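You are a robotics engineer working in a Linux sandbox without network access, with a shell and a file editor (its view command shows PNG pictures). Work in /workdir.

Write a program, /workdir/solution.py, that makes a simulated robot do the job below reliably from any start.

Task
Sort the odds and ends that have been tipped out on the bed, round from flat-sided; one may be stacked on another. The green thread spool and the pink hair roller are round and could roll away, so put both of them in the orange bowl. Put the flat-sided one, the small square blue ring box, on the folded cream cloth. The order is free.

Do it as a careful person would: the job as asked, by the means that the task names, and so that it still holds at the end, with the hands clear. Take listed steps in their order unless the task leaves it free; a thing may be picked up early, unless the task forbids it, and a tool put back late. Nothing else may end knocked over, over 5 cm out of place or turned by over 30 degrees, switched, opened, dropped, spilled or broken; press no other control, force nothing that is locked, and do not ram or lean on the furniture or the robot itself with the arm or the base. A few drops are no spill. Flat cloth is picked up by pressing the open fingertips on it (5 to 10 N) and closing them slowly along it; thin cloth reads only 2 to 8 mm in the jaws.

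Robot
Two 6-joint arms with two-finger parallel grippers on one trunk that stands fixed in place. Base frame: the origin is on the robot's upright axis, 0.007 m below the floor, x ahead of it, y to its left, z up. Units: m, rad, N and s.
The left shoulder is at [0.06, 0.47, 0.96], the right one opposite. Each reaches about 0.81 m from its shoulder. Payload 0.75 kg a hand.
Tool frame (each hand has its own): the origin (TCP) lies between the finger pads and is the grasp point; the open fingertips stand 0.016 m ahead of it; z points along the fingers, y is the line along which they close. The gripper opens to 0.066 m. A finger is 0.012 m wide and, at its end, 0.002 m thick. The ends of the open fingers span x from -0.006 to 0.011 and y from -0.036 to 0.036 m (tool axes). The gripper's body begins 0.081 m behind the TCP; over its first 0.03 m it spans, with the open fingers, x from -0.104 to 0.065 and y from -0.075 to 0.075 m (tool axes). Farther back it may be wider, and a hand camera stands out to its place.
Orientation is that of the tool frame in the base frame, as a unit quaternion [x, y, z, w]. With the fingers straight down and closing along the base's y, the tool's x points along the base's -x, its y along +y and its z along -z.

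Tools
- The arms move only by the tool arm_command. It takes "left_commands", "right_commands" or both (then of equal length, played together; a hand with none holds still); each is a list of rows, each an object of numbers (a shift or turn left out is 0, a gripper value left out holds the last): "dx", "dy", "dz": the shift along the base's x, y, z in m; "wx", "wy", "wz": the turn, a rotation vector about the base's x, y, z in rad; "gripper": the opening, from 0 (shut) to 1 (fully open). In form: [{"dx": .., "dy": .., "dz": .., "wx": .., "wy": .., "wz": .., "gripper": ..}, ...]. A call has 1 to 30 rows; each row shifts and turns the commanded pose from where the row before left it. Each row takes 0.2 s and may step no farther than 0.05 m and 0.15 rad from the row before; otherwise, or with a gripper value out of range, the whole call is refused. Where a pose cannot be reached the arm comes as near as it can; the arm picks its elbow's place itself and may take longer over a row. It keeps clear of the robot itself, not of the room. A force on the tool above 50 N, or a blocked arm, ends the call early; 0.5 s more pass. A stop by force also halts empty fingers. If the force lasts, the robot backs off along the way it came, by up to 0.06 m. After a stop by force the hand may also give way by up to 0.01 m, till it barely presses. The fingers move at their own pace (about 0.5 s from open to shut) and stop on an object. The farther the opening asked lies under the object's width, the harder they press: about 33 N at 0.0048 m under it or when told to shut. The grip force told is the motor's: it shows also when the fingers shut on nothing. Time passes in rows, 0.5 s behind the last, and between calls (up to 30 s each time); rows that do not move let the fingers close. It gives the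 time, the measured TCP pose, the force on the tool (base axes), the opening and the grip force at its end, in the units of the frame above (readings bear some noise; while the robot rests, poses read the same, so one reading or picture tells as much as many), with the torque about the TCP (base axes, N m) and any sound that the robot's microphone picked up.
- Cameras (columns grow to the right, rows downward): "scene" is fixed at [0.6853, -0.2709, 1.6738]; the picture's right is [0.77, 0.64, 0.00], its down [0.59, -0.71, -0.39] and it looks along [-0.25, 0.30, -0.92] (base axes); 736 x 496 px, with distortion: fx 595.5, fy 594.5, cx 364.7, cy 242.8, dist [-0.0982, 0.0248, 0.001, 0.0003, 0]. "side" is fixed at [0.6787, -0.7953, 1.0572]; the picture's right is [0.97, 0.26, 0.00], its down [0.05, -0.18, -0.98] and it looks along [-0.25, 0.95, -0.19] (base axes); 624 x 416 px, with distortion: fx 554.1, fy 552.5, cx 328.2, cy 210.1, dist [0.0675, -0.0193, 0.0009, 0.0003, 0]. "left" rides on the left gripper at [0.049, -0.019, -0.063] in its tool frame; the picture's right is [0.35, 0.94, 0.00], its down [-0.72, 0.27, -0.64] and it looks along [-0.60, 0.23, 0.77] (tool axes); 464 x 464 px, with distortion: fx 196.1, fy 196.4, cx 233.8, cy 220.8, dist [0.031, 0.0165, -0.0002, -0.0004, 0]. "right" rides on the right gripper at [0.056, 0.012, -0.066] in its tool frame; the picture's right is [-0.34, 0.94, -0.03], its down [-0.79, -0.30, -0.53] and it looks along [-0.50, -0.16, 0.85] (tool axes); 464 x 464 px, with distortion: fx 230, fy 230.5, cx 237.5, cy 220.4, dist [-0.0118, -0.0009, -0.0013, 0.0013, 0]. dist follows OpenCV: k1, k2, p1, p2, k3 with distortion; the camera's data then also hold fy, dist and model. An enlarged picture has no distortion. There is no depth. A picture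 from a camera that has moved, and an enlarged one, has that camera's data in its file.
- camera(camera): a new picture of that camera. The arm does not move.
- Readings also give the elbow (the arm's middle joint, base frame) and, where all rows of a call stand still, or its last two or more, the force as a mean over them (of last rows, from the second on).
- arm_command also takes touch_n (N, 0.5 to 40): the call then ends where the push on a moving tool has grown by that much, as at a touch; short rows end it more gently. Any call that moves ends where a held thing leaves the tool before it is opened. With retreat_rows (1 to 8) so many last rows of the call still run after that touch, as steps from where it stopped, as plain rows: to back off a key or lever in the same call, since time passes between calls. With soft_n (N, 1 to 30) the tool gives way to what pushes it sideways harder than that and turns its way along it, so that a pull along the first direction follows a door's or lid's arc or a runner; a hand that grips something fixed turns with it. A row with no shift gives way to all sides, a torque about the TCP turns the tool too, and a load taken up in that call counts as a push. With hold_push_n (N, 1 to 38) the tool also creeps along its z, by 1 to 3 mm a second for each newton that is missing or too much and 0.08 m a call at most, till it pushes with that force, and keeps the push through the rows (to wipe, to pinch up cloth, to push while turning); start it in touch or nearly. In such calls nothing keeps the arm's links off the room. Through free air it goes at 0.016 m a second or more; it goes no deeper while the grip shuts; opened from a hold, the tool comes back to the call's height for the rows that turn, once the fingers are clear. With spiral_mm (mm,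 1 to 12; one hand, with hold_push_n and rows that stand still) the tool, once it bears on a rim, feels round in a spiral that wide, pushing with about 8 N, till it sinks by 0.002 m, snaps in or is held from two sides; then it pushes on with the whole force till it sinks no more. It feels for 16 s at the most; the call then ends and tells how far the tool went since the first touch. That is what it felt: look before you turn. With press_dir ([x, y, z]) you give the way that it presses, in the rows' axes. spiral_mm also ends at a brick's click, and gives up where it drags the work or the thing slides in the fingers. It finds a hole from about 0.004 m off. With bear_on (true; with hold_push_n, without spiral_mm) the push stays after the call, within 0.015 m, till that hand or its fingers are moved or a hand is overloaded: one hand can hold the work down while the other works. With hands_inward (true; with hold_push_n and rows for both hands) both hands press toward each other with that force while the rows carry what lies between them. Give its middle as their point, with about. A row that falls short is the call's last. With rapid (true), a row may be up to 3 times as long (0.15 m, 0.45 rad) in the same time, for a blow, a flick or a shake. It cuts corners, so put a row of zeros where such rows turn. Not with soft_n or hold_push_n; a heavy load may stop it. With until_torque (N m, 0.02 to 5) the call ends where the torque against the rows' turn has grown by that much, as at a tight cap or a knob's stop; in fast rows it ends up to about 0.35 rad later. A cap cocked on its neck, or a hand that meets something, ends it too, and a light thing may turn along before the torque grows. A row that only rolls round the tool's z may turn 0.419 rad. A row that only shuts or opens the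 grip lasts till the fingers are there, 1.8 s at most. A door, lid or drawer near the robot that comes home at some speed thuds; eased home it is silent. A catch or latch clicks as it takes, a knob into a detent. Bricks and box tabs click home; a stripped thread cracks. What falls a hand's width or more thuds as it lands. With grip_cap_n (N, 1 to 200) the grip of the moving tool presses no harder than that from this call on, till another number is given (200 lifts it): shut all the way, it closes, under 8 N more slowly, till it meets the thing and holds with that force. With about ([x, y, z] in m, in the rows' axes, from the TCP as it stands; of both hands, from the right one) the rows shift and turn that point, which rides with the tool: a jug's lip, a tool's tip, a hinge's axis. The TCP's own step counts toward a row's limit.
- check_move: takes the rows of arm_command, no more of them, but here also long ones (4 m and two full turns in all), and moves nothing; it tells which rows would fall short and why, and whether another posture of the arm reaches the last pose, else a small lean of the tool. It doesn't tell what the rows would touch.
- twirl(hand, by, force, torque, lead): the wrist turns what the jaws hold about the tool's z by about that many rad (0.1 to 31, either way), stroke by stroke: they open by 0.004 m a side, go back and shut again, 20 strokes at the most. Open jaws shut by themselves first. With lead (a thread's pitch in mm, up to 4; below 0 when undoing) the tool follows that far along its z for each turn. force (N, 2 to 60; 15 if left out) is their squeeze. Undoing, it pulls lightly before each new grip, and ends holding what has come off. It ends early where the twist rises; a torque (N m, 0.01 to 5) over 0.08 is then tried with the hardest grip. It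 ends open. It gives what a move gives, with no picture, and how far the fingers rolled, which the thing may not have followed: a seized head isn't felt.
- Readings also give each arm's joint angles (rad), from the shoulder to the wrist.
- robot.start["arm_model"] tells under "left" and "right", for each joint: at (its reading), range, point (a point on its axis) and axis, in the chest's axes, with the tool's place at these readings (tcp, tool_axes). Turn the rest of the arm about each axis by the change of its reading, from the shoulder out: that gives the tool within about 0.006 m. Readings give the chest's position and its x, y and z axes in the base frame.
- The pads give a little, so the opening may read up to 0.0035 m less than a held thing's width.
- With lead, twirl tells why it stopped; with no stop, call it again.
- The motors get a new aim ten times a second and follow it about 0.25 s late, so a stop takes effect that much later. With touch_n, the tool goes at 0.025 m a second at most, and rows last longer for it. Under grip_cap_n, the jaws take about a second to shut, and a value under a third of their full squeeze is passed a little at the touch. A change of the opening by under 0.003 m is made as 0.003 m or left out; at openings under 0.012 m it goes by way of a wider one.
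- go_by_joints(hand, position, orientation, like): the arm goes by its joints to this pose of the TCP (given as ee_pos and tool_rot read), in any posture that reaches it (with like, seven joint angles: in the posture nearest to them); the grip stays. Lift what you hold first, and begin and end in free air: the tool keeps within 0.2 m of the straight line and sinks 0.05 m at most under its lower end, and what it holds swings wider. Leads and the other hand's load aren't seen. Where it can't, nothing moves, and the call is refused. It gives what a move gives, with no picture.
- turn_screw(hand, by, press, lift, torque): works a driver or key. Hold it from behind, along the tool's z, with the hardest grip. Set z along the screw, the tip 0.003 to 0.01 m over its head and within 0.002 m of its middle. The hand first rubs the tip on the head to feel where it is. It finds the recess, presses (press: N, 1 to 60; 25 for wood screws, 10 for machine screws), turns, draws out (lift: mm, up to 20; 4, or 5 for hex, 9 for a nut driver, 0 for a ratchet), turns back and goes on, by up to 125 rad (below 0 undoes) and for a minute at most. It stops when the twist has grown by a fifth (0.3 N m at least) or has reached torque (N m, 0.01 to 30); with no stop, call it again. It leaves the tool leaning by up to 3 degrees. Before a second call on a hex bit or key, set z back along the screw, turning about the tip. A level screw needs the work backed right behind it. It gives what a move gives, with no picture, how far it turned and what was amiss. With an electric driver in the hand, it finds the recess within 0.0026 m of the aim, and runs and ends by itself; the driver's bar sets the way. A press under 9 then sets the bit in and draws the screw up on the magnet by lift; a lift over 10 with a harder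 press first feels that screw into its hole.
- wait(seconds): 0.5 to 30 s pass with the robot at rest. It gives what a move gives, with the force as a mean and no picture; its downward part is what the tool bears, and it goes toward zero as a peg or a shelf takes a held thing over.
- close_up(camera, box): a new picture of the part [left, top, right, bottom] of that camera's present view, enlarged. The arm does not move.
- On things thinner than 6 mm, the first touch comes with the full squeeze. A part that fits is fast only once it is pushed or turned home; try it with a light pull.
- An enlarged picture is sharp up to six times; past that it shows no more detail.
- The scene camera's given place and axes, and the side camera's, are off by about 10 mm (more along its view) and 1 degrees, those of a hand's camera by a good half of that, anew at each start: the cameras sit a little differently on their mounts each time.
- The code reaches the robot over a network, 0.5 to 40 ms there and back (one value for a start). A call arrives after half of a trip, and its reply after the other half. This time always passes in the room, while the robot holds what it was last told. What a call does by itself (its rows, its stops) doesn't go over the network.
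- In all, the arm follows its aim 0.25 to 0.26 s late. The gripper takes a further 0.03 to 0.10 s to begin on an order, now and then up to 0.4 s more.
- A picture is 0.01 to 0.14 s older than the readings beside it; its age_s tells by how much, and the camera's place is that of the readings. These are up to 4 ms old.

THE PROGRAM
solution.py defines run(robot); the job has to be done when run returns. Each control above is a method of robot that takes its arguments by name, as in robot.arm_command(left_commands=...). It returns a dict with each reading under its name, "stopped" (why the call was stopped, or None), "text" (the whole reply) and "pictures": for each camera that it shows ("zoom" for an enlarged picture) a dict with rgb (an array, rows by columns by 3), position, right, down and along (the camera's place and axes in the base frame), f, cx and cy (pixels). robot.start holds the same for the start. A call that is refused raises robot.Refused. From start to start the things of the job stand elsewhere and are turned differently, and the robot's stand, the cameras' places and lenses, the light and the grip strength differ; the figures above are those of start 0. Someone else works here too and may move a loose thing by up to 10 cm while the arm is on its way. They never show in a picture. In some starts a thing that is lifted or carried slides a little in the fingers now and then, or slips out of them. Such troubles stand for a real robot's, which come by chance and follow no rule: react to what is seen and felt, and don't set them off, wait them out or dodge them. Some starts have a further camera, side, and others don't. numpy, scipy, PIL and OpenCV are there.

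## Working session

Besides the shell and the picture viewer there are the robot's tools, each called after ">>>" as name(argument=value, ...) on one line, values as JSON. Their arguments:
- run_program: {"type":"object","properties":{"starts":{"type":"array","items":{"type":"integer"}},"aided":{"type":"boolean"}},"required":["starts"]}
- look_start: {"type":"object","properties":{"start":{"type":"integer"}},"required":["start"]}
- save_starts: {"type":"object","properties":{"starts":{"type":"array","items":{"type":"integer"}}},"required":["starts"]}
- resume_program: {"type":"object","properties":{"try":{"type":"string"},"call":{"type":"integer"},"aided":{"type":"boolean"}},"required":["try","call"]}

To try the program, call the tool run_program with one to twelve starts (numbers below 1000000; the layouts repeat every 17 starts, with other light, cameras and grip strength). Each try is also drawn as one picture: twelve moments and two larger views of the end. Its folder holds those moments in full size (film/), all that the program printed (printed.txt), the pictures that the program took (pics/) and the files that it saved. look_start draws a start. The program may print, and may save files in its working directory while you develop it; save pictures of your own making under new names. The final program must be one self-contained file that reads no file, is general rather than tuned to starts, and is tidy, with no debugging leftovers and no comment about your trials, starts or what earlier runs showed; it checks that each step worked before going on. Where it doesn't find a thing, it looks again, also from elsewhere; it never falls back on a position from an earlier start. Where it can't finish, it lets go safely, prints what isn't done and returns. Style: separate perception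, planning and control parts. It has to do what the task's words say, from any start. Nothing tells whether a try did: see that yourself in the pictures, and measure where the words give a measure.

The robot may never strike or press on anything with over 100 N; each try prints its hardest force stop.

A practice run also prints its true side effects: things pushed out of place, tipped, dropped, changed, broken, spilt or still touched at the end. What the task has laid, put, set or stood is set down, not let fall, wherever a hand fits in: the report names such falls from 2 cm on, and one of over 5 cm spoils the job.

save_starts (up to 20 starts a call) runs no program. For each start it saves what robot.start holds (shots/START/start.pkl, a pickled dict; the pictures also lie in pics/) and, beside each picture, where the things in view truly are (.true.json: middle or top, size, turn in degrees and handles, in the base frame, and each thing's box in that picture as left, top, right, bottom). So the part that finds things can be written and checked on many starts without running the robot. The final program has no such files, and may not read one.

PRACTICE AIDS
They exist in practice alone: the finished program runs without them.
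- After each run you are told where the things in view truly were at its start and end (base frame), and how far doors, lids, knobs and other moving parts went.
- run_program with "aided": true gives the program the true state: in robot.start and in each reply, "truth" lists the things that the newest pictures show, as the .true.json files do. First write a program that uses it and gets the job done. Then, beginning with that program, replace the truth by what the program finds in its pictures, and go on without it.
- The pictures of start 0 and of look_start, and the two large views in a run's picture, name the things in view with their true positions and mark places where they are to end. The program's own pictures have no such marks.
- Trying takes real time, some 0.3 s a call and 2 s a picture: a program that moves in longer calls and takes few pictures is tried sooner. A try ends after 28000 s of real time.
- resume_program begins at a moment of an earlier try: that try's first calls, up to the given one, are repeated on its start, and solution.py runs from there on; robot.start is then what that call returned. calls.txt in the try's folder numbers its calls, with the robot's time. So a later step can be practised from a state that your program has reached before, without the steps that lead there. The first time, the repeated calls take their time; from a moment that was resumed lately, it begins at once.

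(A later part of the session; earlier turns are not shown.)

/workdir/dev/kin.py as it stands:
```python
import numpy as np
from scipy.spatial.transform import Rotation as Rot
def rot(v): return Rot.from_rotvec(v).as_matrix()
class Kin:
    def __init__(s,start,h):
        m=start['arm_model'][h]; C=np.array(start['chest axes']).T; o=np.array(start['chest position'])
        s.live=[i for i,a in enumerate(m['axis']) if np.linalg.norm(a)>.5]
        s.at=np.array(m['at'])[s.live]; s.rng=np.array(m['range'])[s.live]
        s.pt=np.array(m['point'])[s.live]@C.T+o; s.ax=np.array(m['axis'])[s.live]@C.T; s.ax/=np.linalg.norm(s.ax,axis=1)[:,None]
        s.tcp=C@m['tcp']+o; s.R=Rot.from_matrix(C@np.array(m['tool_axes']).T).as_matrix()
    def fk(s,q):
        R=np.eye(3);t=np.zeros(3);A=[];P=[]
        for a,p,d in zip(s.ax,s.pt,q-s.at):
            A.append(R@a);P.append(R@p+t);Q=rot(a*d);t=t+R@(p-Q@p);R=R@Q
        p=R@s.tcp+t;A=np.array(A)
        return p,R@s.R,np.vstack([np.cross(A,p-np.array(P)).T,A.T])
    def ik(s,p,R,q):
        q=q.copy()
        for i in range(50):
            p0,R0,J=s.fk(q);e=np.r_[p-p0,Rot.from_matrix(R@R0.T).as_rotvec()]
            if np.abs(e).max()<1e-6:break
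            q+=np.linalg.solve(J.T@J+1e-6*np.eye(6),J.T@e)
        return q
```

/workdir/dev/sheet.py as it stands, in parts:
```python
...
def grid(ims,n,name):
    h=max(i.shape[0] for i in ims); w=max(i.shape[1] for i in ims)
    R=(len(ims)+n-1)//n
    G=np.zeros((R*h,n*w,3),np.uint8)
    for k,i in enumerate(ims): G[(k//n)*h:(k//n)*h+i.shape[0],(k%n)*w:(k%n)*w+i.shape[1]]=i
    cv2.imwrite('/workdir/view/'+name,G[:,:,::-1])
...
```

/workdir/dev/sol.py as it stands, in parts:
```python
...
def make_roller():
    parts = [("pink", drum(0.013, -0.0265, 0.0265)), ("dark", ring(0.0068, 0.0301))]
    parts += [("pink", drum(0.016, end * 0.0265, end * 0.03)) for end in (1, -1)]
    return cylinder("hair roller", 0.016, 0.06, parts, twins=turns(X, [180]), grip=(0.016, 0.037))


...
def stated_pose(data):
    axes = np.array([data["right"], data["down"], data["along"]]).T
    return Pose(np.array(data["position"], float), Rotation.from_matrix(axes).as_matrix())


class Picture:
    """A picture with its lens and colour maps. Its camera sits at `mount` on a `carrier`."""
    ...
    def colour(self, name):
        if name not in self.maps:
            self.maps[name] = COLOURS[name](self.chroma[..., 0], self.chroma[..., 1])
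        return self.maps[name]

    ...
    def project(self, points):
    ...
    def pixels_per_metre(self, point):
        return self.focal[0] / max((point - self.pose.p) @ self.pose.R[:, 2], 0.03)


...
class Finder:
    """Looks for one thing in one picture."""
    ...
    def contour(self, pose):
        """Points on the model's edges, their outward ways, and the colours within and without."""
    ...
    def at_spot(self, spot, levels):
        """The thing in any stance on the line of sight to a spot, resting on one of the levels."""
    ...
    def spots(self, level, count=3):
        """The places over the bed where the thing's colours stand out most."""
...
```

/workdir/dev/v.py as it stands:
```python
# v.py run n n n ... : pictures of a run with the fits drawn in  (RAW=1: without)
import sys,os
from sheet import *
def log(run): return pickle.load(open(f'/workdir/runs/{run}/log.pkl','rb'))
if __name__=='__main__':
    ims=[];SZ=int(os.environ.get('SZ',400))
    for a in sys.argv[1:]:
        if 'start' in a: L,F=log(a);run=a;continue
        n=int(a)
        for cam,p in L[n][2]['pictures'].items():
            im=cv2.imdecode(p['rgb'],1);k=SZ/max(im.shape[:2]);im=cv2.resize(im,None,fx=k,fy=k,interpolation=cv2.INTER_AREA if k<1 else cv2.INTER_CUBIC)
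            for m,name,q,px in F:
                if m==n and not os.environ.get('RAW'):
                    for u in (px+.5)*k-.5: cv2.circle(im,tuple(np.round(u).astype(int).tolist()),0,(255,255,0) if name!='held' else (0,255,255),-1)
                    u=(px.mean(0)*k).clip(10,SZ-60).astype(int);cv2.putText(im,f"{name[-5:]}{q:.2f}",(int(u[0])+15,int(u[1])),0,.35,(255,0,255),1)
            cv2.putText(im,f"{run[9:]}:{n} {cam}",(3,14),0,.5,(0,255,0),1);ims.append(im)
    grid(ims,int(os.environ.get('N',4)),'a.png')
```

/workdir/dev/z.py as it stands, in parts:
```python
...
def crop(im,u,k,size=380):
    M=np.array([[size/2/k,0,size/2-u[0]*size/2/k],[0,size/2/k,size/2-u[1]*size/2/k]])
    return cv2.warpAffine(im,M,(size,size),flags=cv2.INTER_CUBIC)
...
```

View /workdir/view/a.png

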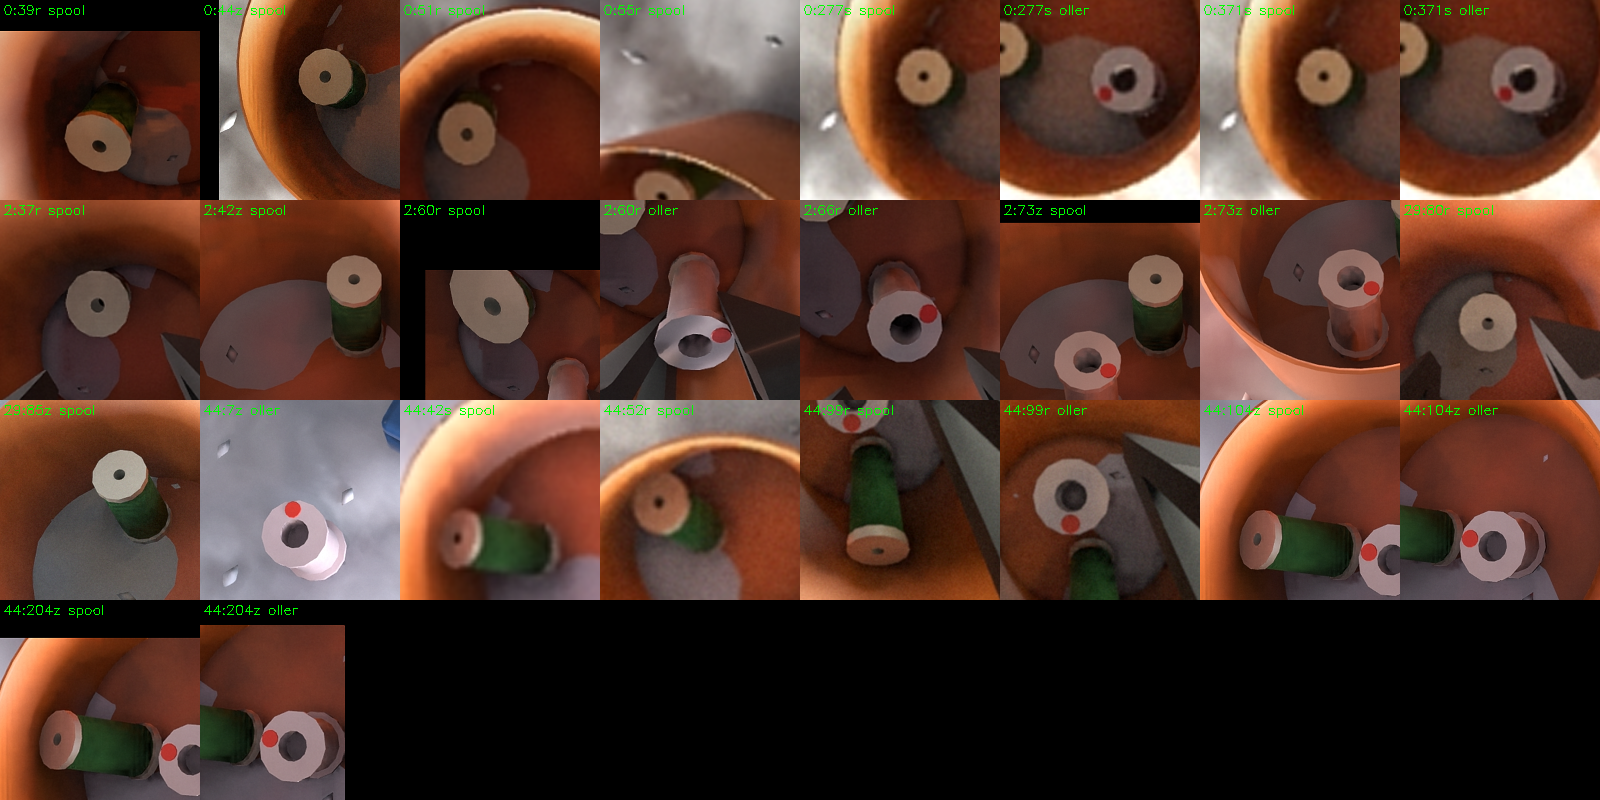

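```bash
cd /workdir/dev; cat > wb.py <<'E'
from v import *
import sol as S
for run in ('005_start0','005_start2','005_start29','005_start44'):
    L,F=log(run);out={}
    for n,(name,kw,rep) in enumerate(L[:130]):
        for cam,p in rep['pictures'].items():
            d=dict(p,rgb=cv2.imdecode(p['rgb'],1));P=S.Picture(d,cam,S.stated_pose(d));lg=np.log(P.rgb+8);wb=(lg[...,:2]-lg[...,1:]-P.chroma)[0,0]
            out.setdefault(cam,[]).append(f"{n}:{wb[0]*100:.0f},{wb[1]*100:.0f}/{np.exp(np.percentile(P.light,75)):.0f}")
    for cam in ('scene','zoom','right'): print(run[4:],cam,' '.join(out[cam][:16]))
E
python wb.py; cat > cm.py <<'E'
from v import *
import sol as S
ims=[]
for run,n,z in (('005_start2',5,6),('005_start44',5,7)):
    L,F=log(run)
    for m in (n,z):
        p=list(L[m][2]['pictures'].values())[0];d=dict(p,rgb=cv2.imdecode(p['rgb'],1));P=S.Picture(d,'scene',S.stated_pose(d))
        c=[t['centre'] for t in L[n][2]['truth'] if t['name']=='hair roller'][0];u=P.project(np.array(c));k=P.pixels_per_metre(np.array(c))*(.16 if m==n else .06)
        from z import crop
        ims+=[crop(d['rgb'],u,k),crop(np.dstack([(P.colour('pink')*127).astype(np.uint8)]*3),u,k)]
        if m==n: print(c,S.Finder(P,S.make_roller(),[],None).spots(.7,6))
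grid(ims,4,'a.png')
E
python cm.py
```

```text
start0 scene 0:-0,2/205 5:-0,2/205 43:-0,2/206 73:-0,2/206 101:-0,2/206 129:-0,2/206
start0 zoom 6:-0,0/176 7:4,4/217 8:-0,0/194 9:-0,2/230 44:2,2/219 45:2,2/172 46:2,3/146 47:-0,0/184 48:-0,0/200 49:-0,2/231 74:-1,2/157 75:2,2/164 76:2,3/146 77:-2,2/183 78:-0,0/184 79:-0,0/200
start0 right 0:0,-0/144 1:0,-0/136 11:-0,-2/166 13:-0,-2/192 15:-0,-2/192 17:-0,-2/207 20:-0,-2/212 23:-0,-2/193 26:-0,-2/186 29:-0,-1/199 32:-1,1/76 39:-0,-0/100 51:-0,-2/209 53:-0,-2/195 55:0,-2/171 57:-0,-2/179
start2 scene 0:10,3/185 5:10,3/182 41:10,3/179 70:10,3/179 113:10,3/179
start2 zoom 6:10,3/149 7:13,4/146 8:10,1/134 9:12,4/181 42:12,4/132 43:10,3/159 44:10,2/180 45:12,4/180 71:12,4/132 72:10,3/164 73:13,4/146 74:10,4/179 114:12,4/133 115:10,4/167 116:13,4/146 117:10,4/179
start2 right 0:-0,-4/155 1:-0,-4/157 11:-4,-6/152 13:-0,-4/143 15:-0,-4/158 17:-4,-6/179 19:-4,-6/165 22:-2,-6/164 25:-2,-6/146 28:-0,-4/152 31:-2,-6/85 37:-2,-6/117 47:-2,-6/163 49:-2,-6/166 52:-2,-6/157 55:-2,-6/152
start29 scene 0:-6,-6/189 5:-6,-6/191 52:-6,-6/192 84:-6,-6/192 102:-6,-6/192
start29 zoom 6:-6,-7/163 7:-6,-7/179 8:-6,-6/140 53:-6,-7/141 54:-6,-7/165 55:-6,-7/180 56:-6,-6/187 85:-4,-6/161 86:-6,-7/165 87:-6,-7/180 88:-4,-6/189 103:-4,-6/160 104:-6,-7/165 105:-6,-7/179 106:-4,-6/189
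start29 right 0:8,-0/169 1:8,-2/177 10:6,-1/163 12:8,-2/193 14:8,-2/191 16:6,-2/175 19:6,-2/194 21:6,-2/172 24:8,-2/173 27:8,-2/166 30:8,-2/168 32:8,-2/174 34:6,4/99 35:6,4/100 38:8,-2/144 40:8,-2/138
start44 scene 0:0,-7/203 5:0,-7/203 42:0,-7/203 54:0,-7/203 103:0,-7/203
start44 zoom 6:0,-7/182 7:2,-7/185 8:4,-6/196 9:4,-7/201 10:0,-7/214 43:4,-6/183 44:2,-7/174 45:3,-6/183 46:0,-7/184 47:2,-7/186 48:4,-6/195 49:4,-7/200 50:1,-7/215 55:4,-6/176 56:2,-7/174 57:2,-6/183
start44 right 0:0,2/170 1:0,2/170 12:0,2/177 14:0,2/196 16:0,2/185 18:0,2/177 21:1,2/185 24:1,2/179 27:0,2/172 30:0,2/192 33:2,6/113 38:0,4/134 52:0,2/199 63:0,2/183 67:0,2/164 70:0,2/208
[0.468, -0.198, 0.747] [array([ 0.39, -0.38,  0.73]), array([ 0.426, -0.371,  0.73 ]), array([ 0.366, -0.29 ,  0.73 ]), array([ 0.384, -0.479,  0.73 ]), array([ 0.45 , -0.209,  0.73 ]), array([ 0.15 , -0.449,  0.73 ])]
[0.47, 0.003, 0.736] [array([ 0.483, -0.008,  0.73 ]), array([ 0.645, -0.098,  0.73 ]), array([ 0.717, -0.116,  0.73 ]), array([0.189, 0.091, 0.73 ]), array([ 0.66 , -0.065,  0.73 ]), array([ 0.729, -0.071,  0.73 ])]
```

View /workdir/view/a.png

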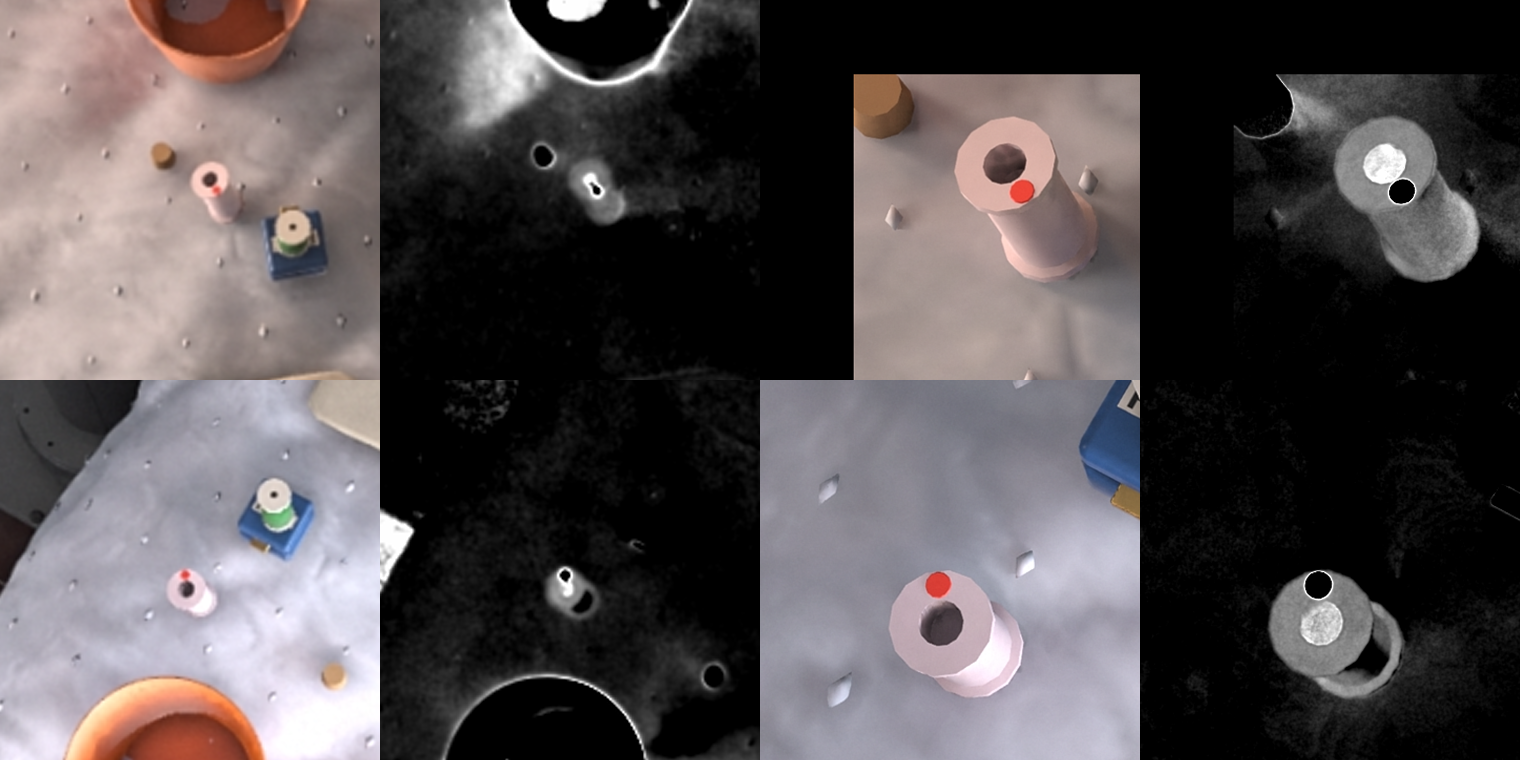

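```bash
cd /workdir/dev; cat > cm2.py <<'E'
from v import *
from z import crop
import sol as S
np.set_printoptions(precision=2,suppress=True)
L,F=log('005_start44');p=L[7][2]['pictures']['zoom'];d=dict(p,rgb=cv2.imdecode(p['rgb'],1));P=S.Picture(d,'scene',S.stated_pose(d))
print(d['rgb'].shape,P.pixels_per_metre(np.array([.483,-.008,.73])))
f=S.Finder(P,S.make_roller(),[],lambda p:True);ims=[]
fit=f.fit
def g(guess):
    r=fit(guess);im=d['rgb'].copy()
    for pose,c in ((guess,(0,0,255)),(r.pose,(255,255,0))):
        if pose:
            for u in P.project(f.contour(pose)[0]): cv2.circle(im,tuple(u.round().astype(int).tolist()),1,c,-1)
    x=crop(im,P.project(np.array([.483,-.008,.73])),150,260);cv2.putText(x,f"{r.quality:.2f}",(3,14),0,.5,(0,255,0),1);ims.append(x);return r
f.fit=g
f.at_spot(np.array([.483,-.008,.73]),[.72]);grid(ims[:12],6,'a.png')
E
python cm2.py
```

```text
(499, 736, 3) 3014.4352500725604
```

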